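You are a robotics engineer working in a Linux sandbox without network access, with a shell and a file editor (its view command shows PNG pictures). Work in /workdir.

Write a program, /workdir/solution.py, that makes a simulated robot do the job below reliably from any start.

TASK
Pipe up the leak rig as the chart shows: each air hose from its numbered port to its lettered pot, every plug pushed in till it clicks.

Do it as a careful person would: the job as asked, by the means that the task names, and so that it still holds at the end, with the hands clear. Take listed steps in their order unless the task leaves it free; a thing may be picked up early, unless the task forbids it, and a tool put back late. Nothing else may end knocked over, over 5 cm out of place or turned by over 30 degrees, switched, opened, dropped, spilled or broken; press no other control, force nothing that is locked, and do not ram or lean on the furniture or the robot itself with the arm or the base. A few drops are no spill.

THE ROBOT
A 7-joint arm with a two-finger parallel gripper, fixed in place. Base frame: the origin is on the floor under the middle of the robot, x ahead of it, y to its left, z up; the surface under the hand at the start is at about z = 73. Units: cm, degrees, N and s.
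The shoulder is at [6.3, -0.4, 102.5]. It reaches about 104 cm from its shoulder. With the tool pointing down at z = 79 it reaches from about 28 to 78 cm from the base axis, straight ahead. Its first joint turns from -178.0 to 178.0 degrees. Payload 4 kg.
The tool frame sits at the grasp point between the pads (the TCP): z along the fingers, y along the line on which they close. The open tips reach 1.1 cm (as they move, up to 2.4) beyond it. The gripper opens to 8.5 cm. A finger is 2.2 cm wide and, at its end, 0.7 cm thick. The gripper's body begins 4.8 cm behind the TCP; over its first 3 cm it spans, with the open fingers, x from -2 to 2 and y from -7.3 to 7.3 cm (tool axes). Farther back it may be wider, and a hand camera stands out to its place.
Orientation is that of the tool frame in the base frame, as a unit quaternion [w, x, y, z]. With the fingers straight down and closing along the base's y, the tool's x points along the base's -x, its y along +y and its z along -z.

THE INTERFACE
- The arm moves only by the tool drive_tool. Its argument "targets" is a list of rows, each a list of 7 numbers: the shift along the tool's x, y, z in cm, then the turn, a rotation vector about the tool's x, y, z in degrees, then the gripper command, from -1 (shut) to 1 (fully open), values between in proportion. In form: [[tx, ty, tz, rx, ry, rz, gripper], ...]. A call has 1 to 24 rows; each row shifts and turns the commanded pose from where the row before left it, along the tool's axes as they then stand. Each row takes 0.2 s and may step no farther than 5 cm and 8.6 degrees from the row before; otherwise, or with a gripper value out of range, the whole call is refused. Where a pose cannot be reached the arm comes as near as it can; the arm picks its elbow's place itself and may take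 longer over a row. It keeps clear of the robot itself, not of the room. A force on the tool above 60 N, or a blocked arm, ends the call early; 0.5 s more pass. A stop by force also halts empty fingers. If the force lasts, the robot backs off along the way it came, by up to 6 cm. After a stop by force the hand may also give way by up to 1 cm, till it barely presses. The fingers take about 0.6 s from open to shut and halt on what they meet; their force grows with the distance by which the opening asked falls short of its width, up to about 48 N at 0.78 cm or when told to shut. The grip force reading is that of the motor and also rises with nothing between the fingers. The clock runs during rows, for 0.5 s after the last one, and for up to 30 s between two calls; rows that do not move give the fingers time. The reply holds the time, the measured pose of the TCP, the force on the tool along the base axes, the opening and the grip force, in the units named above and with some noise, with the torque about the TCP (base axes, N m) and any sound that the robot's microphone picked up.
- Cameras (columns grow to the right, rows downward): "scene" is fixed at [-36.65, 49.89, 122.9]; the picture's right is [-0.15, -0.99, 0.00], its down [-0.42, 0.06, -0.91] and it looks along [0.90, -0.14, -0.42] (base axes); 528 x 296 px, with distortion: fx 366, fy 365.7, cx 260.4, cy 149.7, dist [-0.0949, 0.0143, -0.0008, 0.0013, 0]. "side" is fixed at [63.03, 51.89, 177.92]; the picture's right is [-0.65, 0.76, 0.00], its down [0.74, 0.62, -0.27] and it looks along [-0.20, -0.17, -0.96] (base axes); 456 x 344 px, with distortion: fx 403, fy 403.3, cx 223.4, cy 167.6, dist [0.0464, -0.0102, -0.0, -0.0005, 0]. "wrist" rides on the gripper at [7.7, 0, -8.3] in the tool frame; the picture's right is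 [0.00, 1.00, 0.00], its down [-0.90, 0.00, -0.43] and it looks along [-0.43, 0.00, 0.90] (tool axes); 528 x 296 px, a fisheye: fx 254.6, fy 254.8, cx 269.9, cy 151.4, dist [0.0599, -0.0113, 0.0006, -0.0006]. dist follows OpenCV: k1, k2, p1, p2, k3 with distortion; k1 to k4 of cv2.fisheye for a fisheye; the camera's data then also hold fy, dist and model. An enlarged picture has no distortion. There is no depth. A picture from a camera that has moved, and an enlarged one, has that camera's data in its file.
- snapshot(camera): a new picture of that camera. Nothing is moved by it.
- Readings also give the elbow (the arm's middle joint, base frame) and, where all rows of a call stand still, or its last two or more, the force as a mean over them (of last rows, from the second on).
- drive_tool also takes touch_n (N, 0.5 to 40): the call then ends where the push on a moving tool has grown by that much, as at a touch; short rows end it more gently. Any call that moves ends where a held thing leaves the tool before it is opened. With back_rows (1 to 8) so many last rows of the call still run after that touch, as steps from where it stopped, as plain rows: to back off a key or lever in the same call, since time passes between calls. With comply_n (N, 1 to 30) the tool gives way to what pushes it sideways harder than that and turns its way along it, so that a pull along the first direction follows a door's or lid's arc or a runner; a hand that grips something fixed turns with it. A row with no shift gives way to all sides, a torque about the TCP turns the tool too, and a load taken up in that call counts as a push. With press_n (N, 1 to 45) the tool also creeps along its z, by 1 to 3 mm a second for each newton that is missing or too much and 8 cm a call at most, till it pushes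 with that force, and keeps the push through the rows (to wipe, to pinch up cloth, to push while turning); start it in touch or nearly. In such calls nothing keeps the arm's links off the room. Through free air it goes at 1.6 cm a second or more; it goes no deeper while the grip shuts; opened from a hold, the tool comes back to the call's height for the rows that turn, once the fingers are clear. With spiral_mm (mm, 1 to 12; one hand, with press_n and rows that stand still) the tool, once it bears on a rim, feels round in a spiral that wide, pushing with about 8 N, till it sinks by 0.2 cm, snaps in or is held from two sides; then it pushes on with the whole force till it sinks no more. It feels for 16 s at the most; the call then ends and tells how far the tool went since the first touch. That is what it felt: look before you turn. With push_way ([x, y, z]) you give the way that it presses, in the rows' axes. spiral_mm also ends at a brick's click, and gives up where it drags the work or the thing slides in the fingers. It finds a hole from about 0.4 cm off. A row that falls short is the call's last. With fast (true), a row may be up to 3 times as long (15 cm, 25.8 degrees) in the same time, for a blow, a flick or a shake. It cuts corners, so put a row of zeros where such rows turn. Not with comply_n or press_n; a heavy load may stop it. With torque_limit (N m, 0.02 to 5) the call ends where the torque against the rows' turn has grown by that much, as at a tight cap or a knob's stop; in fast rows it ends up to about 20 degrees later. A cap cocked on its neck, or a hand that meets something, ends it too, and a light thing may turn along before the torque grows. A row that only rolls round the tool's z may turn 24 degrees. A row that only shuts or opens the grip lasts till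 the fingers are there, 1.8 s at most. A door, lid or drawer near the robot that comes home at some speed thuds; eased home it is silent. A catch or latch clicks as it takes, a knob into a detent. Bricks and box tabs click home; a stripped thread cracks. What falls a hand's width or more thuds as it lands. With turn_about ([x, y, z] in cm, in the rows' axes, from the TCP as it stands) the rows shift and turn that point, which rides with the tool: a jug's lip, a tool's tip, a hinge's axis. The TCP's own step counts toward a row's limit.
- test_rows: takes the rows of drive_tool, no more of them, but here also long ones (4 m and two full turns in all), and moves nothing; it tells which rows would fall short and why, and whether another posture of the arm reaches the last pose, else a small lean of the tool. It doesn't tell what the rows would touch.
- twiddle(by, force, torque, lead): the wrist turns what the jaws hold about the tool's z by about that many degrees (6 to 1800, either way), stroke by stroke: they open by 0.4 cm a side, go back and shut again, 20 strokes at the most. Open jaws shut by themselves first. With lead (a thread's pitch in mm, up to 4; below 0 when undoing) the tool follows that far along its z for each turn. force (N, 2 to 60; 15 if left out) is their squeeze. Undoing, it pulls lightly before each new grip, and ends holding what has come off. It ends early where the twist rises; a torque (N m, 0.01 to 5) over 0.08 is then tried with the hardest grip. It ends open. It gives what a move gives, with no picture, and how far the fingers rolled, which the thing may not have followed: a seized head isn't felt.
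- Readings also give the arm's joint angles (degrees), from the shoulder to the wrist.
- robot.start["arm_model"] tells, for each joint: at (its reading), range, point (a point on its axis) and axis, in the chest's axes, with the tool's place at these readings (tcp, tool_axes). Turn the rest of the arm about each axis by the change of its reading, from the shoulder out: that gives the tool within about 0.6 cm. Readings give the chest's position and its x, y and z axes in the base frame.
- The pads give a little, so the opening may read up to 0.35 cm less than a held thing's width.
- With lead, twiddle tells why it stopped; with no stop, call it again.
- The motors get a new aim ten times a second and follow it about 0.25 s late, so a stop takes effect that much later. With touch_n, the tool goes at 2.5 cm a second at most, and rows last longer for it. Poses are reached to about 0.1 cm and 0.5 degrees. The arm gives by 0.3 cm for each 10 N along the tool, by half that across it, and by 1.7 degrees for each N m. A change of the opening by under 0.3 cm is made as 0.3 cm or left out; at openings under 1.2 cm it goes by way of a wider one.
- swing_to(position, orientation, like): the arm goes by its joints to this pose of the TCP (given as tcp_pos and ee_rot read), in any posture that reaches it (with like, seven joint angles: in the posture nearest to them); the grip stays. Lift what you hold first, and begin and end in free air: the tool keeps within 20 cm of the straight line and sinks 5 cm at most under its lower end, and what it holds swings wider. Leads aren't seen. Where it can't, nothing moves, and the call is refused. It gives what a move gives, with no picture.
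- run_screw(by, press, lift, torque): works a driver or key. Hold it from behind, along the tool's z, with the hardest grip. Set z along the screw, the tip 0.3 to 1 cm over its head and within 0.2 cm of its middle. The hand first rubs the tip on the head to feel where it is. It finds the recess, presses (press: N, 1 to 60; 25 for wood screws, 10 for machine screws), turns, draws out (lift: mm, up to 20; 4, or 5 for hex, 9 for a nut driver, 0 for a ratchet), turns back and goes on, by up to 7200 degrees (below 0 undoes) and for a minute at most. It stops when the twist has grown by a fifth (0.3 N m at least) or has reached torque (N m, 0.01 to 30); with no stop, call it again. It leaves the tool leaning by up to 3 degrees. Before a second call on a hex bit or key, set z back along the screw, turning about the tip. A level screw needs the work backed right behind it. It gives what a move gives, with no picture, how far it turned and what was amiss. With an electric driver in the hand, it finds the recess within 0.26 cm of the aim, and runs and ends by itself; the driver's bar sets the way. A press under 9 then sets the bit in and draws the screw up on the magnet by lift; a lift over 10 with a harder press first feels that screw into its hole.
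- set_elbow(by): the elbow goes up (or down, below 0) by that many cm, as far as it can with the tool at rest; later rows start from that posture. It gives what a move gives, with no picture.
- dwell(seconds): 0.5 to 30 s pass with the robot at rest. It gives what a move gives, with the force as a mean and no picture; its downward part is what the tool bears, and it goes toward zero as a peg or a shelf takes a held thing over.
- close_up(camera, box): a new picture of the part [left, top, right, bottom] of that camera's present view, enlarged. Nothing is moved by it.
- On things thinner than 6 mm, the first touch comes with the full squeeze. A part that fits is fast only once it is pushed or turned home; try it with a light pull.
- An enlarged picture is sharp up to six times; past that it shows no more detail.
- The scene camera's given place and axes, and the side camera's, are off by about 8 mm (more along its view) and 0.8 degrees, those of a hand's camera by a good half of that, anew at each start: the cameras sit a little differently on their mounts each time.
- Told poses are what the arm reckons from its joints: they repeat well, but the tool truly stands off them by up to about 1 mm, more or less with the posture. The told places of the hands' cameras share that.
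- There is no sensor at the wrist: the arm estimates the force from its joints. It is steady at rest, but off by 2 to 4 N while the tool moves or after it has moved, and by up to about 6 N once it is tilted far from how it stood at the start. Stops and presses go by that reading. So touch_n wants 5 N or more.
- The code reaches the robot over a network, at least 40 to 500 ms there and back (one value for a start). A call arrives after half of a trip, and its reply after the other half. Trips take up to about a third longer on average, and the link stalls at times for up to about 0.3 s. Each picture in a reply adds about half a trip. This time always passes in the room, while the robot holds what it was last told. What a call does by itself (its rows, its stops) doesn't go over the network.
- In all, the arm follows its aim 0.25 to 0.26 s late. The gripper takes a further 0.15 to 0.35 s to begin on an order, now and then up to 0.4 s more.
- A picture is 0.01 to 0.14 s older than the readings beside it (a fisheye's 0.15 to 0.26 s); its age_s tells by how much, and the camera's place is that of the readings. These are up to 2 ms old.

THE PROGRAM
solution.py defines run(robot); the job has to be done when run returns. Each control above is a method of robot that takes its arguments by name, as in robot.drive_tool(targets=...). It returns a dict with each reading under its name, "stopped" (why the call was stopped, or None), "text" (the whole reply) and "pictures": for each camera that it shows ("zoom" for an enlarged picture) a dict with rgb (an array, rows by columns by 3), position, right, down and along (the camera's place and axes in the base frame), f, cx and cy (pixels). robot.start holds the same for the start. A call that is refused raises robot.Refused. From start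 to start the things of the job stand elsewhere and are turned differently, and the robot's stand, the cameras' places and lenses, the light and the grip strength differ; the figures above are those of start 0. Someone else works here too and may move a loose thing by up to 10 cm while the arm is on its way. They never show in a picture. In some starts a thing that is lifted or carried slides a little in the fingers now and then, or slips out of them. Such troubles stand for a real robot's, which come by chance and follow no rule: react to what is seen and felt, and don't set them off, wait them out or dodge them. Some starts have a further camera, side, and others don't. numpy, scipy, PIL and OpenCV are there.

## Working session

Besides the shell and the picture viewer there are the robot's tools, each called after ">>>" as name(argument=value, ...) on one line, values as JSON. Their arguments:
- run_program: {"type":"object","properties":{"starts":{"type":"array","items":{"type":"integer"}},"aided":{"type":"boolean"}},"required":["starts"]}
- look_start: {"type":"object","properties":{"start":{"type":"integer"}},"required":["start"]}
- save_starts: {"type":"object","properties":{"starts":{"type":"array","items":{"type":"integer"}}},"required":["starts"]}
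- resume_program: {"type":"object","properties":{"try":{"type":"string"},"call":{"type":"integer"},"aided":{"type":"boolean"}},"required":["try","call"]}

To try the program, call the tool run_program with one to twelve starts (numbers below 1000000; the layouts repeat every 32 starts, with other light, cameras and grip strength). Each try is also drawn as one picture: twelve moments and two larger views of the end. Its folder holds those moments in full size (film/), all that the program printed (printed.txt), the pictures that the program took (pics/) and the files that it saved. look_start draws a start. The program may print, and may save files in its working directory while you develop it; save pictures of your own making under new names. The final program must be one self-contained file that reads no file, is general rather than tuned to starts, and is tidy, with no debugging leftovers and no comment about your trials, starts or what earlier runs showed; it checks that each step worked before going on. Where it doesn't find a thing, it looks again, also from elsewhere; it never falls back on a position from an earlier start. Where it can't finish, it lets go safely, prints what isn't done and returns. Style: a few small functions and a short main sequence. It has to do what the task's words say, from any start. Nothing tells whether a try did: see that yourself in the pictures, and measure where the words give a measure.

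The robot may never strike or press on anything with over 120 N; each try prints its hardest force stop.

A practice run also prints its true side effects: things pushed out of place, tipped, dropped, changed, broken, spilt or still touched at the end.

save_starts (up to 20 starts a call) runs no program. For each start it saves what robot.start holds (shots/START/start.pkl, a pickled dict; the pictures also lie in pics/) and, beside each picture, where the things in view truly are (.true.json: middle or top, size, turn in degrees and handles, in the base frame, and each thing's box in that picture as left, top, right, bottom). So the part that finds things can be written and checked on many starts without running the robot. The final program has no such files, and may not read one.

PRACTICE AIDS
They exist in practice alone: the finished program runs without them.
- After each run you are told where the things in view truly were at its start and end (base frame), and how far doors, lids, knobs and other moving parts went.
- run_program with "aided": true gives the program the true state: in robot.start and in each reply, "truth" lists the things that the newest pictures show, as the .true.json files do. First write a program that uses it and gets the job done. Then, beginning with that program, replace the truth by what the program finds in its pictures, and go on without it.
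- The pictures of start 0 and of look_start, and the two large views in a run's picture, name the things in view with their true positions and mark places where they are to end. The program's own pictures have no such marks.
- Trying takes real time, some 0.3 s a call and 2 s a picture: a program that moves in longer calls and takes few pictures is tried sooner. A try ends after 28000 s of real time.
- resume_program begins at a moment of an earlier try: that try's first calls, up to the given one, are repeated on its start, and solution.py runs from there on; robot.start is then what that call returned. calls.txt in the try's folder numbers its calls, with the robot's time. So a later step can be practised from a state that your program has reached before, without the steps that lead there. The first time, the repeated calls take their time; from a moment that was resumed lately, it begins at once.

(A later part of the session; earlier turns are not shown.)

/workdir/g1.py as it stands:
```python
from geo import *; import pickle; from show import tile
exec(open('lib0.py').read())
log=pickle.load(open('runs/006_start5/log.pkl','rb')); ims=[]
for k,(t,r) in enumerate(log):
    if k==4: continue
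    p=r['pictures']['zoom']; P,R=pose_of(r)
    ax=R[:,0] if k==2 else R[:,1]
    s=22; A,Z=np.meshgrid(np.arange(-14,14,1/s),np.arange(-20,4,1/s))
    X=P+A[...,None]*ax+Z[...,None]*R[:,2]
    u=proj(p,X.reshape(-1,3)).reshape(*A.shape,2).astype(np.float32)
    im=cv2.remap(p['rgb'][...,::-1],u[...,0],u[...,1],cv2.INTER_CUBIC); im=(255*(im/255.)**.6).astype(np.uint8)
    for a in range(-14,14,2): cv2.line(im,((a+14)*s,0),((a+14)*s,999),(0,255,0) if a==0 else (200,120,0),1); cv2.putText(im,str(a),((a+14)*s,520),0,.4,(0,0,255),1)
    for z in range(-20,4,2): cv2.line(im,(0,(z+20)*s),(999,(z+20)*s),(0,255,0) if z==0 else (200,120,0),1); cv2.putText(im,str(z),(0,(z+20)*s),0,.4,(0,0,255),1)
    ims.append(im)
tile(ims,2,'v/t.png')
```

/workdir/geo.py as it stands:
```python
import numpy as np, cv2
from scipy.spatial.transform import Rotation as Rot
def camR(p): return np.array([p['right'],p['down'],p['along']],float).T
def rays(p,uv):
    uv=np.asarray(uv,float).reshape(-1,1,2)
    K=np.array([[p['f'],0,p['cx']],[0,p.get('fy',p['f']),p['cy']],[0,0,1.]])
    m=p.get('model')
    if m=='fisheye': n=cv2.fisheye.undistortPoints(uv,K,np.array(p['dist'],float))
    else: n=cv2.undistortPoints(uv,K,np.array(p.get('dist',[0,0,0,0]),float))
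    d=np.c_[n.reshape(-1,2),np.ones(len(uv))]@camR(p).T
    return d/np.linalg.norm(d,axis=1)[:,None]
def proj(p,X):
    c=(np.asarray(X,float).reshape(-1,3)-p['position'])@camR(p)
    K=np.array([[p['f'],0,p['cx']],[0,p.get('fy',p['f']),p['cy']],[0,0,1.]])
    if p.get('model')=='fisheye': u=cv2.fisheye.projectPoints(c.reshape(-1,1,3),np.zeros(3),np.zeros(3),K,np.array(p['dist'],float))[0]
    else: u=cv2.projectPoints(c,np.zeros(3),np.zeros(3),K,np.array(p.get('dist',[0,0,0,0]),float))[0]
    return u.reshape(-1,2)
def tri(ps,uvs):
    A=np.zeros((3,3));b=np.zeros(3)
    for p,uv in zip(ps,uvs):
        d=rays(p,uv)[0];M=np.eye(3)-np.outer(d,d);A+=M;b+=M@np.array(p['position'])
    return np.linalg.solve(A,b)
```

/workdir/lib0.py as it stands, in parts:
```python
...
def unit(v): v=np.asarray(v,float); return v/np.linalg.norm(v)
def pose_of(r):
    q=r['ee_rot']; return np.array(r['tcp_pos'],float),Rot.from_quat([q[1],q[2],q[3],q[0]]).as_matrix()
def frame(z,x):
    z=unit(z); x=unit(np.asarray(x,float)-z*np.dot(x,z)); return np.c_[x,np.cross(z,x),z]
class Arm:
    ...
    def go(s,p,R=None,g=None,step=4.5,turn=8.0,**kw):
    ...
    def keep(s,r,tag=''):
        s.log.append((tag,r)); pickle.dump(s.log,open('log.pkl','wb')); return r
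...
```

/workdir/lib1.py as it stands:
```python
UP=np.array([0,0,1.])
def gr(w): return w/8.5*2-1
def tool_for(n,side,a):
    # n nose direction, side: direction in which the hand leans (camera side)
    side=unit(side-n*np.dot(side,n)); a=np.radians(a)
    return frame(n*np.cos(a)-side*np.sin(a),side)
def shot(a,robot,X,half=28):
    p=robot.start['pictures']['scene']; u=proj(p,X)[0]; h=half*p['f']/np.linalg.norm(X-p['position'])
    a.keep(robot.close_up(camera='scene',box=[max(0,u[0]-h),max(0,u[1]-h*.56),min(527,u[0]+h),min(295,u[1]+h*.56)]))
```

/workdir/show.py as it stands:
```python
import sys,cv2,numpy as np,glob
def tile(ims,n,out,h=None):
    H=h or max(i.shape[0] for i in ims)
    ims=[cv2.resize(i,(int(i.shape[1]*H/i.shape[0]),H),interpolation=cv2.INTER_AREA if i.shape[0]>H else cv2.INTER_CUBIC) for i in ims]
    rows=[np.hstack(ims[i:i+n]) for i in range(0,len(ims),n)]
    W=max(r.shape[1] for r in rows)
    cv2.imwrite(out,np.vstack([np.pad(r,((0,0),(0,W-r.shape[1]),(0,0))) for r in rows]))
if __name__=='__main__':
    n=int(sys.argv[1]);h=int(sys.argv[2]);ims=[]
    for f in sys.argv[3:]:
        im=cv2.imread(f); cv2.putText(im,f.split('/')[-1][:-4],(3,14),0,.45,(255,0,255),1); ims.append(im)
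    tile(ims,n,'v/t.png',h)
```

View /workdir/v/t.png

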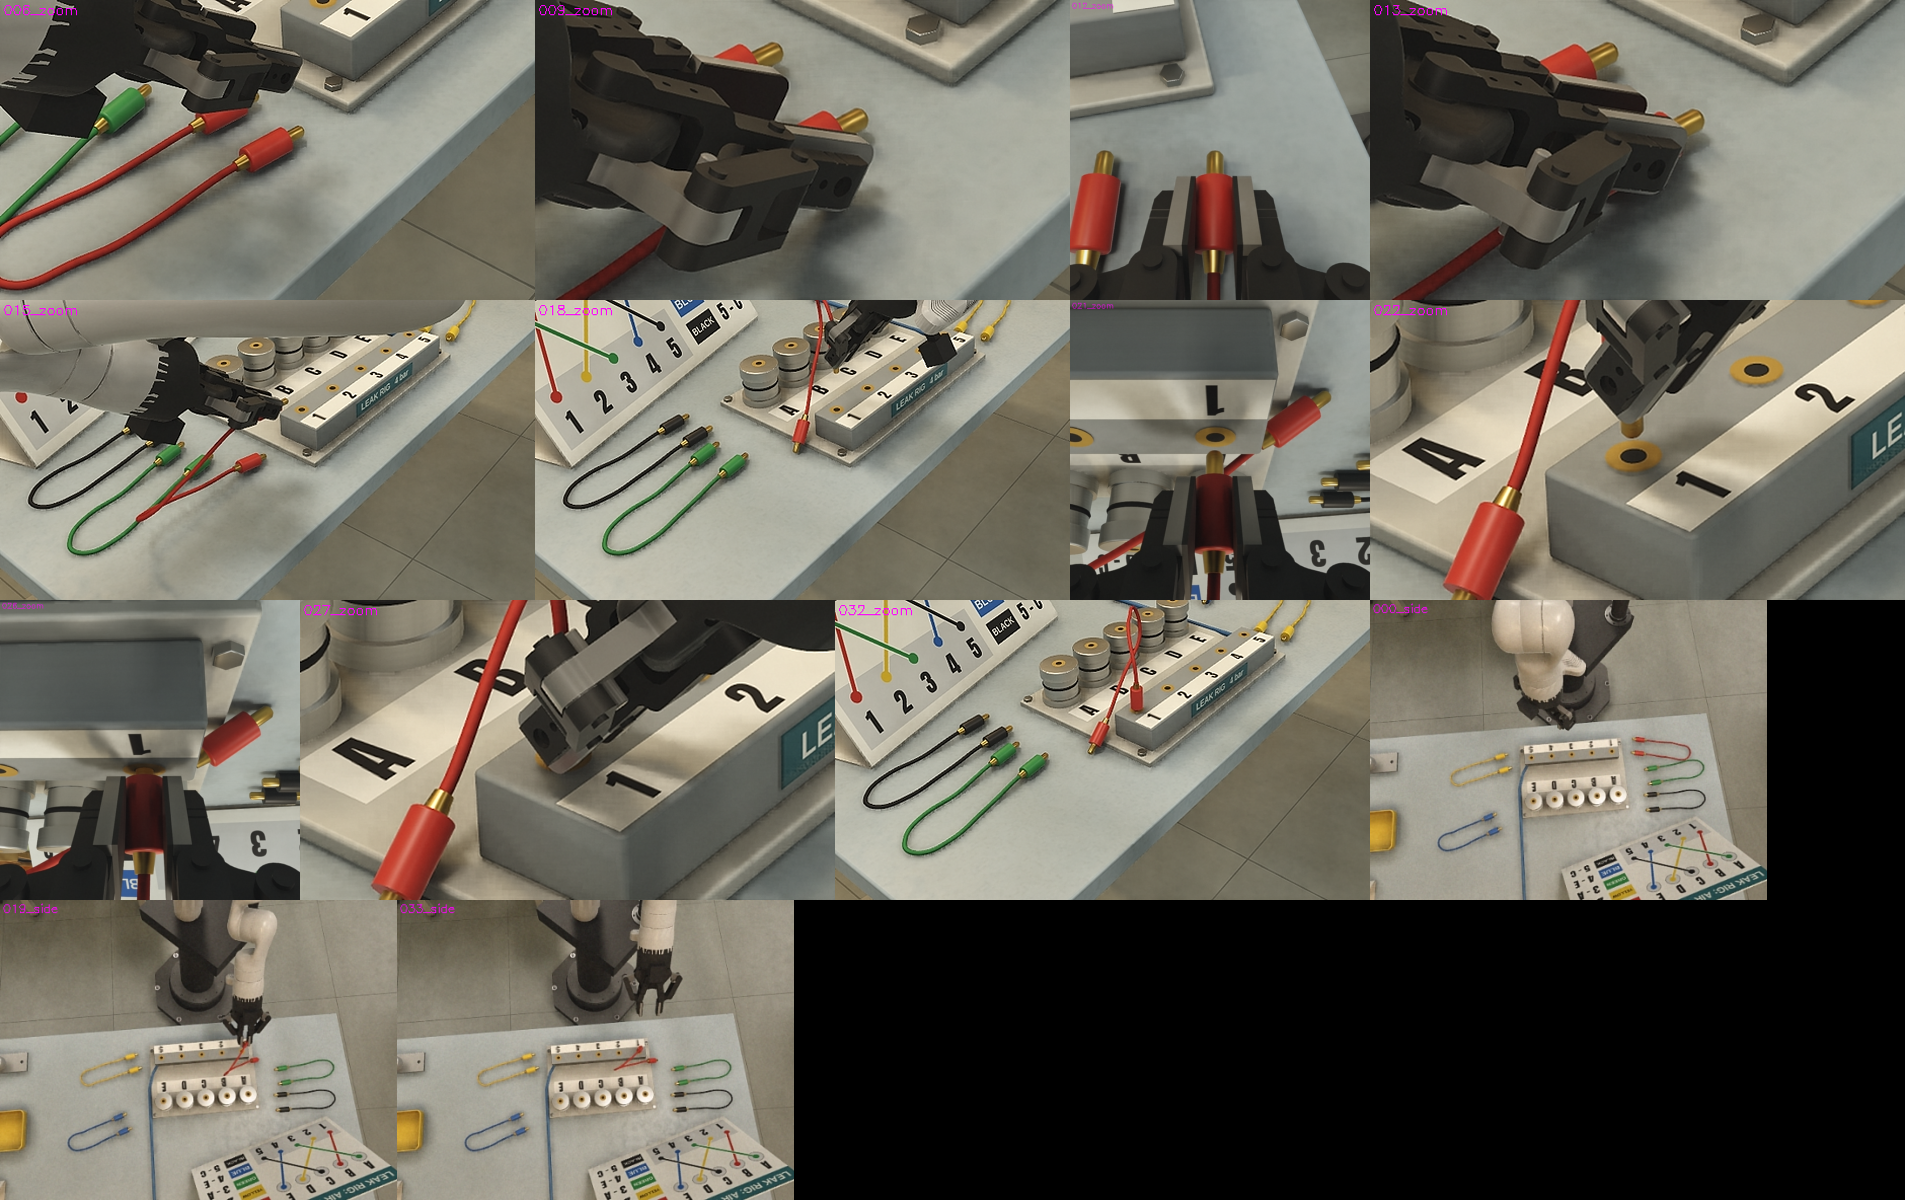

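```bash
cd /workdir; python3 - <<'E'
s=open('g1.py').read()
s=s.replace("P,R=pose_of(r)","P=np.array([30,32,100.]); d=unit((P-p['position'])*[1,1,0]); R=frame([0,0,-1],[-d,-d,np.cross([0,0,1],d),d][k])")
open('g1.py','w').write(s)
E
python3 g1.py
```

```text
(no output)
```

View /workdir/v/t.png

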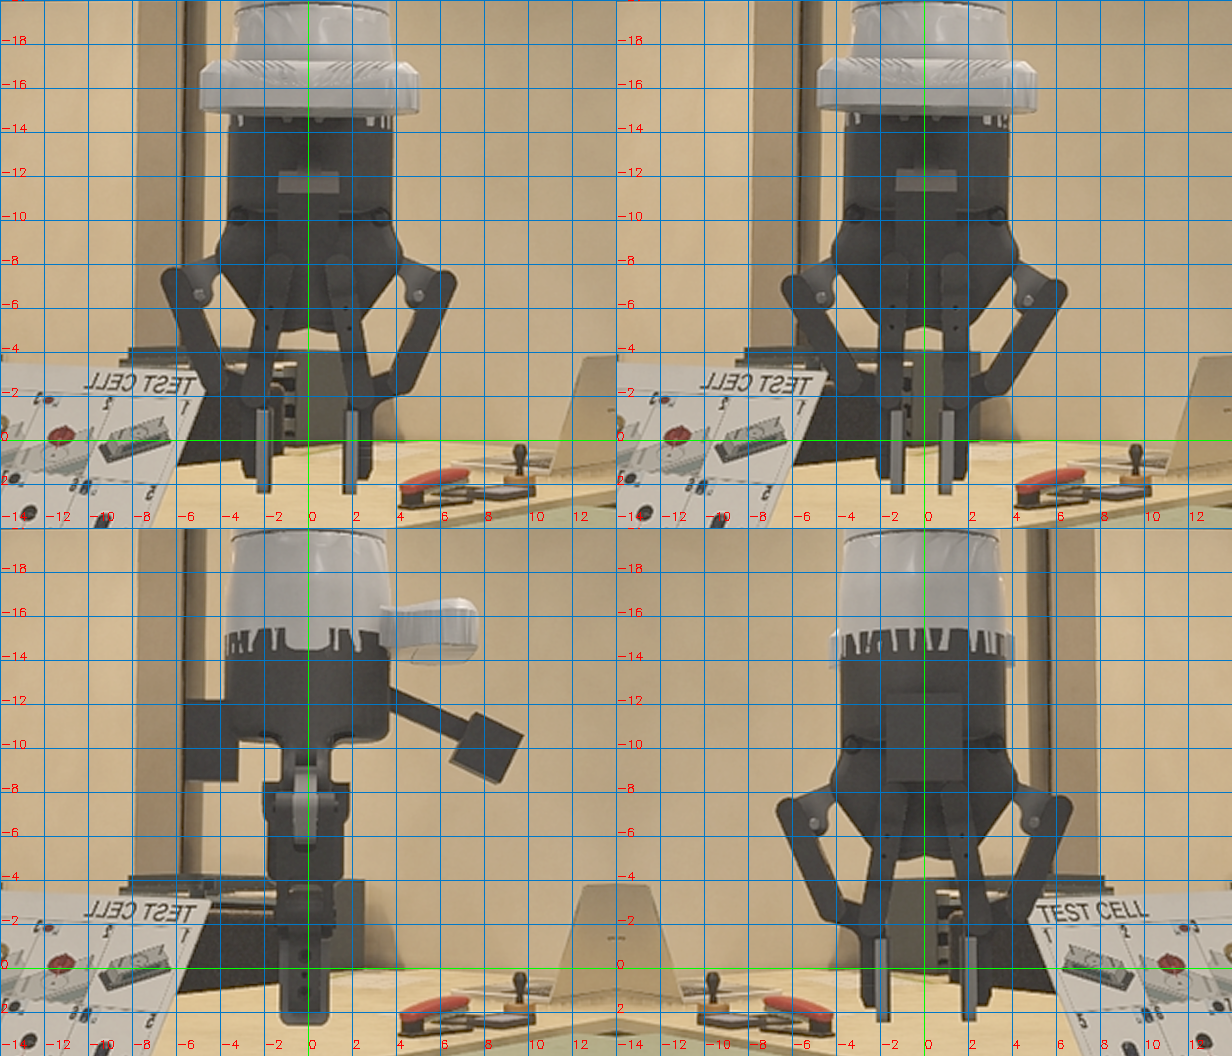

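```bash
cd /workdir; cat > e4.py <<'E'
def run(robot):
    a=Arm(robot); a.g=-1
    print(robot.start.keys())
    R2=tool_for(-UP,-unit([1,1,0]),35)
    p2=np.array([32.884,44.134,79.909])
    a.go(p2+UP*1.6,R2)
    a.keep(robot.close_up(camera='wrist',box=[230,100,310,230]))
    for dz in [1.3,1.1,0.9,0.7,0.5,0.3,0.1,-0.1,-0.3,-0.5,-0.7,-0.9]:
        d=(p2+UP*dz)-(p2+UP*(1.6 if dz==1.3 else dz+0.2))
        r=robot.drive_tool(targets=[[*map(float,R2.T@d),0,0,0,-1]])
        P,R=pose_of(r)
        print(dz,P-p2,np.degrees(Rot.from_matrix(R2.T@R).as_rotvec()),r['force'],r['ft_torque'],r['stopped'],[k for k in r if k not in robot.start and k not in ('pictures',)], [l for l in r['text'].split('\n') if 'ound' in l or 'lick' in l or 'eard' in l])
        if r['force'][2]>40: break
    a.keep(robot.close_up(camera='wrist',box=[230,100,310,230]))
    shot2=robot.close_up(camera='scene',box=[210,180,260,210]); a.keep(shot2)
    a.p,a.R=pose_of(r); a.go(a.p+UP*0.3); a.go(a.p+UP*0.3); a.go(a.p+UP*0.2)
    a.go(a.p,g=gr(3.5)); a.go(a.p-R2[:,2]*6)
    r=a.keep(robot.close_up(camera='scene',box=[210,180,260,210]))
    print([t for t in r['truth'] if t['name']=='hose plug'][:2])
E
cat geo.py lib0.py lib1.py e4.py > solution.py
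```

```text
(no output)
```

>>> resume_program(try="runs/005_start0", call=17, aided=true)

```text
start 0: the program ran to its end; ended at 50 s after 22 calls; force stops 0; side effects: none; picture: runs/007_start0/film.png
truly, at the start (base frame, cm): air hose middle [21.2, 58.3, 73.3]; hose plug middle [24.6, 49.2, 73.7], turned 48.0 degrees; hose plug middle [28.2, 51.6, 73.7], turned 57.0 degrees; air hose middle [65.4, 17.0, 73.3]; hose plug middle [56.2, 20.2, 73.7], turned -134.0 degrees; hose plug middle [58.5, 23.9, 73.7], turned 91.0 degrees; air hose middle [23.5, 65.1, 73.3]; hose plug middle [29.4, 57.5, 73.7], turned 83.0 degrees; hose plug middle [32.2, 60.9, 73.7], turned -158.0 degrees; air hose middle [81.0, 27.7, 73.3]; hose plug middle [71.6, 30.0, 73.7], turned -169.0 degrees; hose plug middle [73.6, 33.9, 73.7], turned 75.0 degrees; air hose middle [30.7, 70.4, 73.3]; hose plug middle [35.8, 62.2, 73.7], turned 83.0 degrees; hose plug middle [38.9, 65.3, 73.7], turned 162.0 degrees
truly, at the end (base frame, cm): air hose middle [39.4, 46.0, 82.2]; hose plug middle [34.0, 45.3, 78.7], turned -134.0 degrees; hose plug middle [33.0, 50.1, 74.5], turned -128.0 degrees; air hose middle [65.4, 17.0, 73.3]; hose plug middle [56.2, 20.2, 73.7], turned -134.0 degrees; hose plug middle [58.5, 23.9, 73.7], turned 91.0 degrees; air hose middle [23.5, 65.1, 73.3]; hose plug middle [29.4, 57.5, 73.7], turned 83.0 degrees; hose plug middle [32.2, 60.9, 73.7], turned -158.0 degrees; air hose middle [81.0, 27.7, 73.3]; hose plug middle [71.6, 30.0, 73.7], turned -169.0 degrees; hose plug middle [73.6, 33.9, 73.7], turned 75.0 degrees; air hose middle [30.7, 70.4, 73.3]; hose plug middle [35.8, 62.2, 73.7], turned 83.0 degrees; hose plug middle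 [38.9, 65.3, 73.7], turned 162.0 degrees; hose chart middle [55.4, 74.0, 86.3], turned -29.0 degrees
cp_pos', 'ee_rot', 'force', 'ft_torque', 'grip_width', 'finger_force', 'joint angles', 'elbow', "joints allow a turn about the tool's z of", 'chest position', 'chest axes', 'truth', 'pictures', 'arm_model'])
go [32.884 44.134 81.509] err [-0.044  0.076  0.101] 0.35 F [-1.1, 2.2, -1.4] w 1.48 None [61.9, 35.7, -4.5, 125.1, -44.9, -19.4, -152.6] None
1.3 [-0.044  0.016  1.311] [-0.141  0.417  0.082] [-1.2, 0.6, -2.5] [0.16, -0.32, -0.01] None [] []
1.1 [-0.034  0.036  1.121] [-0.141  0.417  0.082] [0.5, -0.2, -3.2] [0.34, -0.19, 0.15] None [] []
0.9 [-0.044  0.036  1.001] [-0.141  0.417  0.082] [0.3, 1.2, -3.4] [0.24, -0.19, 0.02] None [] []
0.7 [-0.014  0.036  0.811] [-0.159  0.173  0.087] [0.8, 0.1, -0.4] [0.37, -0.21, 0.11] None [] []
0.5 [-0.024  0.026  0.781] [-0.159  0.173  0.087] [0.6, -0.8, 1.4] [0.5, -0.19, 0.17] None [] []
0.3 [-0.024  0.026  0.721] [-0.056 -0.074  0.12 ] [-0.1, -1.8, 5.1] [0.47, -0.25, 0.14] None [] []
0.1 [-0.004  0.036  0.661] [-0.015 -0.175  0.107] [-1.2, -1.8, 6.9] [0.39, -0.36, 0.02] None [] []
-0.1 [-0.034  0.036  0.531] [-0.147 -0.203  0.038] [-1.1, -2.8, 8.0] [0.44, -0.35, 0.1] None [] []
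-0.3 [-0.034  0.036  0.411] [-0.087 -0.35   0.084] [-1.8, -3.8, 9.9] [0.44, -0.33, 0.11] None [] []
-0.5 [-0.034  0.026  0.361] [-0.045 -0.451  0.071] [-1.7, -4.7, 12.6] [0.39, -0.28, 0.14] None [] []
-0.7 [-0.044  0.036  0.361] [-0.104 -0.593  0.089] [-2.3, -6.1, 16.7] [0.42, -0.31, 0.12] None [] []
-0.9 [-0.034  0.036  0.301] [-0.031 -0.707  0.177] [-3.7, -7.2, 18.5] [0.45, -0.42, 0.04] None [] []
go [32.85 44.17 80.51] err [ 0.02  0.02 -0.3 ] 0.28 F [-2.4, -5.3, 13.2] w 1.48 None [59.8, 38.5, -7.8, 125.9, -42.0, -24.2, -155.2] None
go [32.87 44.19 80.51] err [ 0.01  0.01 -0.29] 0.15 F [-1.6, -3.4, 8.0] w 1.48 None [59.9, 38.4, -7.6, 125.7, -42.3, -23.7, -154.8] None
go [32.88 44.2  80.42] err [ 0.   0.  -0.2] 0.18 F [-0.7, -2.1, 4.3] w 1.48 None [59.9, 38.3, -7.5, 125.6, -42.5, -23.4, -154.6] None
go [32.88 44.2  80.22] err [-0.01  0.   -0.01] 0.14 F [-0.7, -1.1, -1.8] w 3.52 None [59.9, 38.3, -7.5, 125.7, -42.5, -23.5, -154.5] None
go [30.437 41.767 85.125] err [-0.017 -0.097 -0.265] 0.51 F [-1.1, -0.3, -1.6] w 3.52 None [64.4, 28.5, -3.7, 130.3, -49.9, -18.1, -149.6] None
[{'name': 'hose plug', 'centre': [34.0, 45.3, 78.7], 'size': [1.5, 1.5, 4.6], 'yaw': -134.0, 'tilt': 1, 'foot_top_z': [76.3, 81.0]}, {'name': 'hose plug', 'centre': [33.0, 50.1, 74.5], 'size': [1.5, 1.5, 4.6], 'yaw': -128.0, 'tilt': 56, 'foot_top_z': [72.6, 76.5]}]
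```

```bash
cd /workdir; python3 show.py 2 480 $(ls runs/007_start0/pics/*zoom.png | tail -4); tail -5 runs/007_start0/calls.txt
```

```text
35 45.7 s drive_tool
36 46.6 s drive_tool
37 48.4 s drive_tool
38 49.7 s drive_tool
39 50.0 s close_up
```

View /workdir/v/t.png

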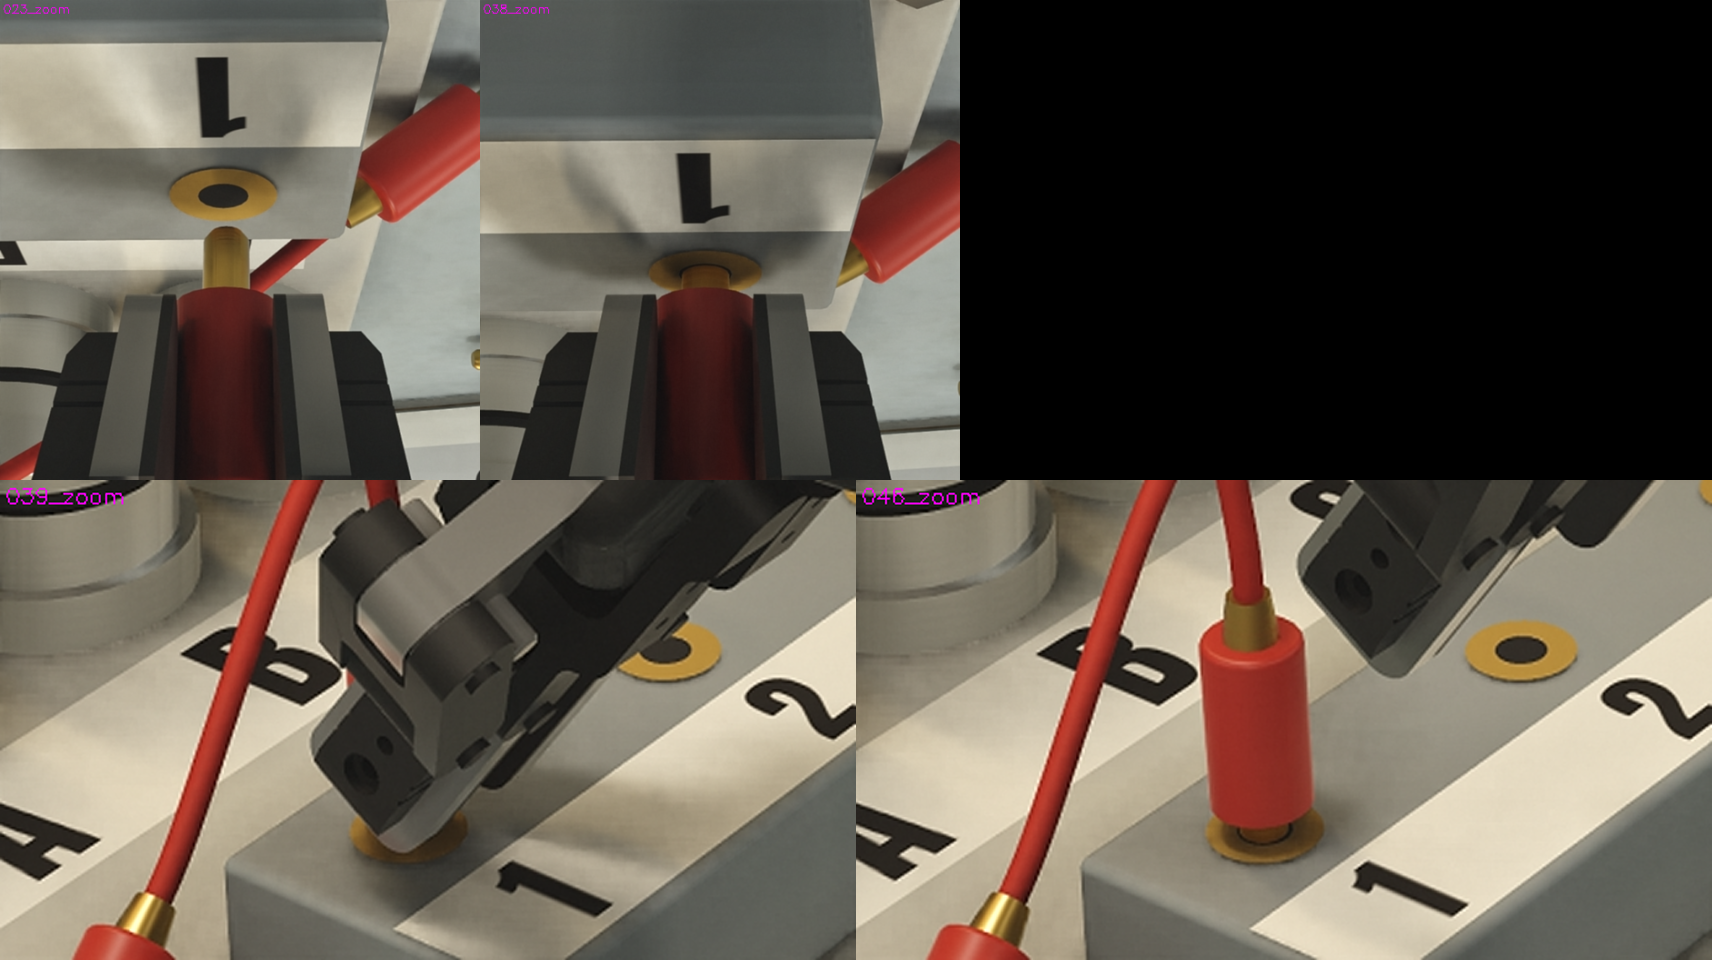

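```bash
cd /workdir; cat > e4.py <<'E'
def run(robot):
    a=Arm(robot); a.g=-1
    R2=tool_for(-UP,-unit([1,1,0]),35)
    p2=np.array([32.884,44.134,79.909])
    a.go(p2+UP*1.6,R2)
    z=1.6
    def st(dz):
        r=robot.drive_tool(targets=[[*map(float,R2.T@(UP*dz)),0,0,0,-1]])
        P,R=pose_of(r)
        print(round(z,2),P-p2,np.degrees(Rot.from_matrix(R2.T@R).as_rotvec()),r['force'],r['ft_torque'],r['stopped'],[(k,r[k]) for k in r if k not in robot.start and k not in ('pictures',)])
        return r
    for dz in [-1.6]+[-0.25]*14:
        z+=dz; r=st(dz)
        if r['force'][2]>44 or r['stopped']: break
    a.keep(robot.close_up(camera='wrist',box=[230,100,310,230]))
    while z<0.6:
        z+=0.4; r=st(0.4)
    a.keep(robot.close_up(camera='wrist',box=[230,100,310,230]))
    z-=0.7; r=st(-0.7)
    a.p,a.R=pose_of(r)
    a.go(a.p,g=gr(3.5)); a.go(a.p-R2[:,2]*6)
    r=a.keep(robot.close_up(camera='scene',box=[210,180,260,210]))
    print([t for t in r['truth'] if t['name']=='hose plug'][:2])
E
cat geo.py lib0.py lib1.py e4.py > solution.py
```

```text
(no output)
```

>>> resume_program(try="runs/005_start0", call=17, aided=true)

```text
start 0: the program ran to its end; ended at 59 s after 31 calls; force stops 0; side effects: none; picture: runs/008_start0/film.png
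truly, at the start (base frame, cm): air hose middle [21.2, 58.3, 73.3]; hose plug middle [24.6, 49.2, 73.7], turned 48.0 degrees; hose plug middle [28.2, 51.6, 73.7], turned 57.0 degrees; air hose middle [65.4, 17.0, 73.3]; hose plug middle [56.2, 20.2, 73.7], turned -134.0 degrees; hose plug middle [58.5, 23.9, 73.7], turned 91.0 degrees; air hose middle [23.5, 65.1, 73.3]; hose plug middle [29.4, 57.5, 73.7], turned 83.0 degrees; hose plug middle [32.2, 60.9, 73.7], turned -158.0 degrees; air hose middle [81.0, 27.7, 73.3]; hose plug middle [71.6, 30.0, 73.7], turned -169.0 degrees; hose plug middle [73.6, 33.9, 73.7], turned 75.0 degrees; air hose middle [30.7, 70.4, 73.3]; hose plug middle [35.8, 62.2, 73.7], turned 83.0 degrees; hose plug middle [38.9, 65.3, 73.7], turned 162.0 degrees
truly, at the end (base frame, cm): air hose middle [43.1, 48.1, 77.5]; hose plug middle [34.0, 47.2, 78.0], turned -112.0 degrees; hose plug middle [34.4, 50.5, 74.6], turned -121.0 degrees; air hose middle [65.4, 17.0, 73.3]; hose plug middle [56.2, 20.2, 73.7], turned -134.0 degrees; hose plug middle [58.5, 23.9, 73.7], turned 91.0 degrees; air hose middle [23.5, 65.1, 73.3]; hose plug middle [29.4, 57.5, 73.7], turned 83.0 degrees; hose plug middle [32.2, 60.9, 73.7], turned -158.0 degrees; air hose middle [81.0, 27.7, 73.3]; hose plug middle [71.6, 30.0, 73.7], turned -169.0 degrees; hose plug middle [73.6, 33.9, 73.7], turned 75.0 degrees; air hose middle [30.7, 70.4, 73.3]; hose plug middle [35.8, 62.2, 73.7], turned 83.0 degrees; hose plug middle [38.9, 65.3, 73.7], turned 162.0 degrees; hose chart middle [55.4, 74.0, 86.3], turned -29.0 degrees
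016 0.076 0.271] [-0.217 -1.337  0.412] [-3.4, -6.7, 25.1] [0.25, -0.16, 0.17] None []
-1.5 [0.066 0.086 0.251] [-0.289 -1.512  0.389] [-4.7, -7.8, 28.2] [0.33, -0.33, 0.13] None []
-1.75 [0.096 0.116 0.201] [-0.173 -1.727  0.463] [-4.5, -8.7, 31.4] [0.34, -0.28, 0.14] None []
-2.0 [0.086 0.126 0.151] [-0.204 -2.003  0.427] [-5.1, -8.2, 34.7] [0.28, -0.42, 0.05] None []
-2.25 [0.136 0.166 0.021] [-0.263 -2.145  0.445] [-6.4, -9.2, 35.0] [0.45, -0.63, 0.04] None []
-2.5 [ 0.116  0.206 -0.049] [-0.047 -2.318  0.488] [-6.1, -10.1, 37.5] [0.41, -0.68, 0.02] None []
-2.75 [ 0.136  0.216 -0.149] [-0.119 -2.494  0.465] [-6.6, -10.2, 40.8] [0.31, -0.62, -0.01] None []
-3.0 [ 0.146  0.216 -0.249] [-0.178 -2.635  0.484] [-8.0, -10.0, 42.4] [0.41, -0.81, -0.08] None []
-3.25 [ 0.166  0.236 -0.299] [-0.181 -2.756  0.328] [-8.7, -10.5, 45.6] [0.35, -0.86, -0.13] None []
-2.85 [ 0.166  0.236 -0.309] [-0.08  -2.714  0.296] [-7.2, -8.1, 37.3] [0.44, -0.94, -0.13] None []
-2.45 [ 0.166  0.246 -0.299] [-0.124 -2.324  0.244] [-6.1, -6.3, 30.3] [0.43, -0.91, -0.09] None []
-2.05 [ 0.176  0.256 -0.289] [-0.135 -1.947  0.294] [-4.2, -4.4, 23.7] [0.4, -0.83, -0.05] None []
-1.65 [ 0.186  0.256 -0.289] [-0.247 -1.613  0.375] [-2.5, -1.9, 15.7] [0.43, -0.78, -0.04] None []
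-1.25 [ 0.196  0.266 -0.279] [-0.248 -1.323  0.311] [-1.3, 0.1, 9.2] [0.41, -0.71, -0.05] None []
-0.85 [ 0.206  0.266 -0.269] [-0.273 -0.979  0.319] [0.3, 3.1, 2.0] [0.44, -0.68, -0.05] None []
-0.45 [ 0.206  0.276 -0.269] [-0.274 -0.69   0.254] [1.2, 4.9, -3.0] [0.38, -0.62, -0.04] None []
-0.05 [ 0.216  0.276 -0.259] [-0.212 -0.428  0.391] [2.7, 7.4, -9.9] [0.36, -0.6, -0.05] None []
0.35 [ 0.216  0.296 -0.269] [-0.255 -0.038  0.34 ] [4.2, 9.5, -17.2] [0.36, -0.52, -0.06] None []
0.75 [-0.004 -0.034  0.881] [-0.27   0.219  0.233] [-1.0, -0.2, -1.5] [0.28, -0.17, -0.21] None []
0.05 [-0.054  0.006  0.401] [-0.255 -0.038  0.34 ] [-1.9, 0.0, 4.4] [0.04, -0.07, -0.06] None []
go [32.83 44.14 80.31] err [-0.01 -0.02 -0.01] 0.24 F [-0.9, 0.8, 0.0] w 3.52 None [59.2, 38.1, -8.2, 125.6, -43.3, -23.0, -153.7] None
go [30.387 41.687 85.215] err [ 0.043 -0.017 -0.175] 0.25 F [-1.1, -0.7, -2.9] w 3.52 None [64.4, 28.2, -3.7, 130.2, -51.5, -17.9, -148.2] None
[{'name': 'hose plug', 'centre': [34.0, 47.2, 78.0], 'size': [1.5, 1.5, 4.6], 'yaw': -112.0, 'tilt': 73, 'foot_top_z': [76.5, 79.6]}, {'name': 'hose plug', 'centre': [34.4, 50.5, 74.6], 'size': [1.5, 1.5, 4.6], 'yaw': -121.0, 'tilt': 85, 'foot_top_z': [73.3, 75.8]}]
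```

```bash
cd /workdir; cat runs/008_start0/printed.txt | cut -c1-220; python3 show.py 3 400 $(ls runs/008_start0/pics/*zoom.png | tail -3)
```

```text
go [32.884 44.134 81.509] err [-0.044  0.076  0.101] 0.35 F [-1.2, 2.0, -1.4] w 1.48 None [61.9, 35.7, -4.5, 125.1, -44.9, -19.4, -152.6] None
0.0 [0.006 0.046 0.631] [-0.056 -0.074  0.12 ] [-1.7, -3.1, 8.7] [0.32, -0.28, 0.02] None []
-0.25 [0.006 0.046 0.411] [-0.189 -0.103  0.051] [-2.4, -2.9, 10.2] [0.2, -0.15, 0.13] None []
-0.5 [-0.004  0.036  0.401] [-0.115 -0.217  0.139] [-3.4, -4.3, 13.2] [0.25, -0.19, 0.11] None []
-0.75 [0.006 0.056 0.311] [-0.146 -0.492  0.102] [-3.0, -3.8, 15.5] [0.23, -0.2, 0.14] None []
-1.0 [0.006 0.056 0.291] [-0.199 -1.094  0.407] [-2.5, -5.5, 21.8] [0.23, -0.12, 0.16] None []
-1.25 [0.016 0.076 0.271] [-0.217 -1.337  0.412] [-3.4, -6.7, 25.1] [0.25, -0.16, 0.17] None []
-1.5 [0.066 0.086 0.251] [-0.289 -1.512  0.389] [-4.7, -7.8, 28.2] [0.33, -0.33, 0.13] None []
-1.75 [0.096 0.116 0.201] [-0.173 -1.727  0.463] [-4.5, -8.7, 31.4] [0.34, -0.28, 0.14] None []
-2.0 [0.086 0.126 0.151] [-0.204 -2.003  0.427] [-5.1, -8.2, 34.7] [0.28, -0.42, 0.05] None []
-2.25 [0.136 0.166 0.021] [-0.263 -2.145  0.445] [-6.4, -9.2, 35.0] [0.45, -0.63, 0.04] None []
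-2.5 [ 0.116  0.206 -0.049] [-0.047 -2.318  0.488] [-6.1, -10.1, 37.5] [0.41, -0.68, 0.02] None []
-2.75 [ 0.136  0.216 -0.149] [-0.119 -2.494  0.465] [-6.6, -10.2, 40.8] [0.31, -0.62, -0.01] None []
-3.0 [ 0.146  0.216 -0.249] [-0.178 -2.635  0.484] [-8.0, -10.0, 42.4] [0.41, -0.81, -0.08] None []
-3.25 [ 0.166  0.236 -0.299] [-0.181 -2.756  0.328] [-8.7, -10.5, 45.6] [0.35, -0.86, -0.13] None []
-2.85 [ 0.166  0.236 -0.309] [-0.08  -2.714  0.296] [-7.2, -8.1, 37.3] [0.44, -0.94, -0.13] None []
-2.45 [ 0.166  0.246 -0.299] [-0.124 -2.324  0.244] [-6.1, -6.3, 30.3] [0.43, -0.91, -0.09] None []
-2.05 [ 0.176  0.256 -0.289] [-0.135 -1.947  0.294] [-4.2, -4.4, 23.7] [0.4, -0.83, -0.05] None []
-1.65 [ 0.186  0.256 -0.289] [-0.247 -1.613  0.375] [-2.5, -1.9, 15.7] [0.43, -0.78, -0.04] None []
-1.25 [ 0.196  0.266 -0.279] [-0.248 -1.323  0.311] [-1.3, 0.1, 9.2] [0.41, -0.71, -0.05] None []
-0.85 [ 0.206  0.266 -0.269] [-0.273 -0.979  0.319] [0.3, 3.1, 2.0] [0.44, -0.68, -0.05] None []
-0.45 [ 0.206  0.276 -0.269] [-0.274 -0.69   0.254] [1.2, 4.9, -3.0] [0.38, -0.62, -0.04] None []
-0.05 [ 0.216  0.276 -0.259] [-0.212 -0.428  0.391] [2.7, 7.4, -9.9] [0.36, -0.6, -0.05] None []
0.35 [ 0.216  0.296 -0.269] [-0.255 -0.038  0.34 ] [4.2, 9.5, -17.2] [0.36, -0.52, -0.06] None []
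0.75 [-0.004 -0.034  0.881] [-0.27   0.219  0.233] [-1.0, -0.2, -1.5] [0.28, -0.17, -0.21] None []
0.05 [-0.054  0.006  0.401] [-0.255 -0.038  0.34 ] [-1.9, 0.0, 4.4] [0.04, -0.07, -0.06] None []
go [32.83 44.14 80.31] err [-0.01 -0.02 -0.01] 0.24 F [-0.9, 0.8, 0.0] w 3.52 None [59.2, 38.1, -8.2, 125.6, -43.3, -23.0, -153.7] None
go [30.387 41.687 85.215] err [ 0.043 -0.017 -0.175] 0.25 F [-1.1, -0.7, -2.9] w 3.52 None [64.4, 28.2, -3.7, 130.2, -51.5, -17.9, -148.2] None
[{'name': 'hose plug', 'centre': [34.0, 47.2, 78.0], 'size': [1.5, 1.5, 4.6], 'yaw': -112.0, 'tilt': 73, 'foot_top_z': [76.5, 79.6]}, {'name': 'hose plug', 'centre': [34.4, 50.5, 74.6], 'size': [1.5, 1.5, 4.6], 'yaw': -1
```

View /workdir/v/t.png

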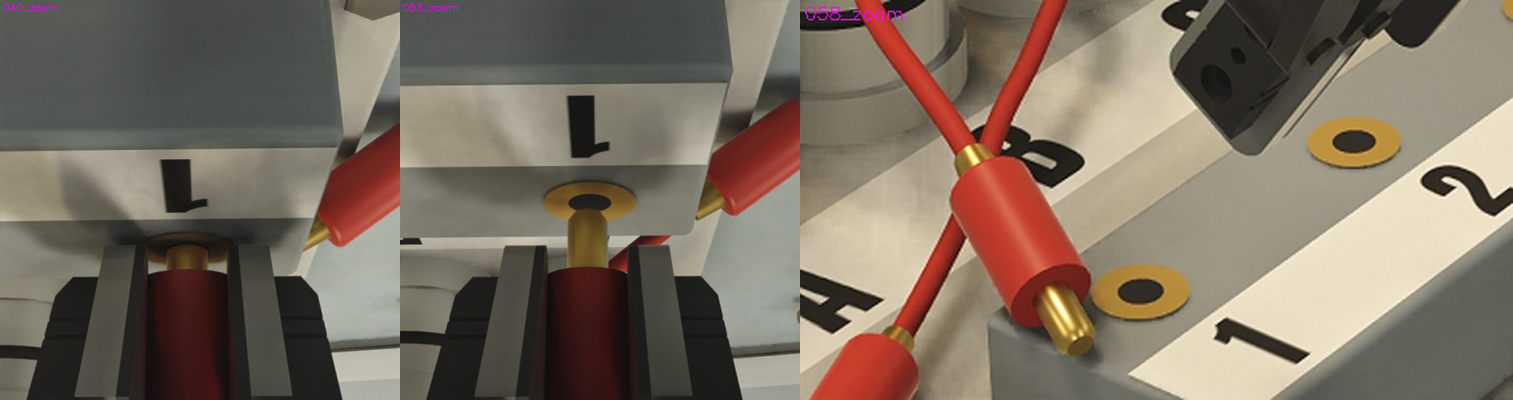

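```bash
cd /workdir; cat > e4.py <<'E'
def run(robot):
    a=Arm(robot); a.g=-1
    v=unit([1,1,0])
    R2=tool_for(-UP,-v,35)
    p2=np.array([32.884,44.134,79.909])
    a.go(p2+UP*1.6,R2)
    cmd=p2+UP*1.6
    def st(d,g=-1):
        nonlocal cmd
        cmd=cmd+d
        r=robot.drive_tool(targets=[[*map(float,R2.T@d),0,0,0,g]]+[[0,0,0,0,0,0,g]]*2)
        P,R=pose_of(r)
        print(cmd-p2,P-p2,np.degrees(Rot.from_matrix(R2.T@R).as_rotvec()).round(1),r.get('mean force'),r['ft_torque'],r['stopped'],r['grip_width'],[(k,r[k]) for k in r if k not in robot.start and k not in ('pictures','mean force')])
        return r
    F0=np.array(st(-UP*0.5)['mean force'])
    r=st(-UP*0.3)
    def lat(r): 
        F=np.array(r['mean force'])-F0; return np.array([F[0],F[1],0])*0.03
    for i in range(12):
        r=st(-UP*0.25+lat(r))
        if r['mean force'][2]-F0[2]>30: break
    def pic():
        r=a.keep(robot.close_up(camera='scene',box=[210,180,260,210])); print([t for t in r['truth'] if t['name']=='hose plug'][:1])
    pic()
    r=st(pose_of(r)[0]-cmd); r=st(0*UP,gr(3)); r=st(UP*3.3+v*0.25,gr(3)); r=st(0*UP,gr(0.9)); pic()
    for i in range(14):
        r=st(-UP*0.4+lat(r),gr(0.9))
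        if r['mean force'][2]-F0[2]>50 or r['stopped']: break
    pic()
    r=st(pose_of(r)[0]-cmd,gr(0.9)); r=st(UP*.3,gr(3));  pic(); r=st(p2+UP*0.4-cmd,gr(3)); r=st(0*UP)
    for i in range(10):
        r=st(UP*0.25+lat(r))
E
cat geo.py lib0.py lib1.py e4.py > solution.py
```

```text
(no output)
```

>>> resume_program(try="runs/005_start0", call=17, aided=true)

```text
start 0: the program ran to its end; ended at 92 s after 48 calls; force stops 1, the hardest at 69 N; side effects: lr red hose is still touched; picture: runs/009_start0/film.png
truly, at the start (base frame, cm): air hose middle [21.2, 58.3, 73.3]; hose plug middle [24.6, 49.2, 73.7], turned 48.0 degrees; hose plug middle [28.2, 51.6, 73.7], turned 57.0 degrees; air hose middle [65.4, 17.0, 73.3]; hose plug middle [56.2, 20.2, 73.7], turned -134.0 degrees; hose plug middle [58.5, 23.9, 73.7], turned 91.0 degrees; air hose middle [23.5, 65.1, 73.3]; hose plug middle [29.4, 57.5, 73.7], turned 83.0 degrees; hose plug middle [32.2, 60.9, 73.7], turned -158.0 degrees; air hose middle [81.0, 27.7, 73.3]; hose plug middle [71.6, 30.0, 73.7], turned -169.0 degrees; hose plug middle [73.6, 33.9, 73.7], turned 75.0 degrees; air hose middle [30.7, 70.4, 73.3]; hose plug middle [35.8, 62.2, 73.7], turned 83.0 degrees; hose plug middle [38.9, 65.3, 73.7], turned 162.0 degrees
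truly, at the end (base frame, cm): air hose middle [39.2, 47.1, 82.8]; hose plug middle [33.9, 45.3, 78.5], turned -131.0 degrees; hose plug middle [32.9, 50.2, 74.4], turned -123.0 degrees; air hose middle [65.4, 17.0, 73.3]; hose plug middle [56.2, 20.2, 73.7], turned -134.0 degrees; hose plug middle [58.5, 23.9, 73.7], turned 91.0 degrees; air hose middle [23.5, 65.1, 73.3]; hose plug middle [29.4, 57.5, 73.7], turned 83.0 degrees; hose plug middle [32.2, 60.9, 73.7], turned -158.0 degrees; air hose middle [81.0, 27.7, 73.3]; hose plug middle [71.6, 30.0, 73.7], turned -169.0 degrees; hose plug middle [73.6, 33.9, 73.7], turned 75.0 degrees; air hose middle [30.7, 70.4, 73.3]; hose plug middle [35.8, 62.2, 73.7], turned 83.0 degrees; hose plug middle [38.9, 65.3, 73.7], turned 162.0 degrees; hose chart middle [55.4, 74.0, 86.3], turned -29.0 degrees
 'foot_top_z': [75.8, 80.4]}]
[-0.344 -0.254  1.581] [-0.084  0.296  4.341] [-0.3 -2.8  0.4] None [0.49, -0.3, -0.17] stopped in row 2: the held thing left the tool; the commanded pose is now the measured one 0.84 [('stops so far', '1, the hardest at 69 N'), ('stopped in row 2', 'the held thing left the tool; the commanded pose is now the measured one')]
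[-0.344 -0.254  1.881] [-0.074  0.316  4.661] [-0.3 -2.8  0.4] [-1.12, -1.15, -1.85] [0.51, -0.39, -0.23] None 3.04 [('stops so far', '1, the hardest at 69 N')]
[{'name': 'hose plug', 'centre': [33.9, 45.3, 78.1], 'size': [1.5, 1.5, 4.6], 'yaw': -133.0, 'tilt': 1, 'foot_top_z': [75.8, 80.4]}]
[0.  0.  0.4] [0.306 0.536 3.221] [-0.3 -2.8  0.4] [-1.63, -1.22, -1.75] [0.44, -0.4, -0.07] None 3.04 [('stops so far', '1, the hardest at 69 N')]
[0.  0.  0.4] [0.336 0.516 3.231] [-0.1 -2.9  0.3] [-2.36, -1.61, -1.21] [0.3, -0.65, -0.18] None 0.28 [('stops so far', '1, the hardest at 69 N')]
[-0.062 -0.051  0.65 ] [0.266 0.506 3.321] [-0.2 -2.8  0.3] [-0.43, -1.17, -4.0] [0.27, -0.55, -0.16] None 0.28 [('stops so far', '1, the hardest at 69 N')]
[-0.067 -0.088  0.9  ] [0.286 0.496 3.411] [-0.3 -2.6  0.2] [0.19, -1.12, -8.27] [0.23, -0.3, -0.1] None 0.28 [('stops so far', '1, the hardest at 69 N')]
[-0.053 -0.124  1.15 ] [0.276 0.486 3.521] [-0.3 -2.5  0.3] [0.47, 0.84, -13.39] [0.12, -0.1, -0.18] None 0.28 [('stops so far', '1, the hardest at 69 N')]
[-0.03  -0.101  1.4  ] [0.316 0.476 3.591] [-0.3 -2.3  0.3] [-0.1, 1.39, -16.23] [0.04, 0.09, -0.18] None 0.28 [('stops so far', '1, the hardest at 69 N')]
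[-0.025 -0.062  1.65 ] [0.276 0.496 3.691] [-0.2 -2.2  0.3] [0.09, 0.94, -19.36] [0.07, -0.01, -0.23] None 0.28 [('stops so far', '1, the hardest at 69 N')]
[-0.014 -0.036  1.9  ] [0.296 0.456 3.761] [-0.3 -2.   0.2] [0.12, 2.13, -22.78] [-0.1, -0.04, -0.26] None 0.28 [('stops so far', '1, the hardest at 69 N')]
[-0.002  0.025  2.15 ] [0.296 0.476 3.841] [-0.1 -1.8  0.3] [0.62, 0.13, -26.5] [0.19, -0.08, -0.1] None 0.28 [('stops so far', '1, the hardest at 69 N')]
[0.025 0.027 2.4  ] [0.286 0.446 3.911] [-0.2 -1.6  0.2] [0.79, 1.36, -28.74] [0.06, 0.07, -0.06] None 0.28 [('stops so far', '1, the hardest at 69 N')]
[0.057 0.065 2.65 ] [0.286 0.376 4.001] [-0.1 -1.5  0.2] [-0.19, 0.04, -31.78] [0.21, -0.06, -0.09] None 0.28 [('stops so far', '1, the hardest at 69 N')]
[0.06  0.064 2.9  ] [0.286 0.426 4.271] [-0.1 -1.5  0.2] [-0.2, 0.65, -32.66] [0.15, -0.1, -0.1] None 0.28 [('stops so far', '1, the hardest at 69 N')]
```

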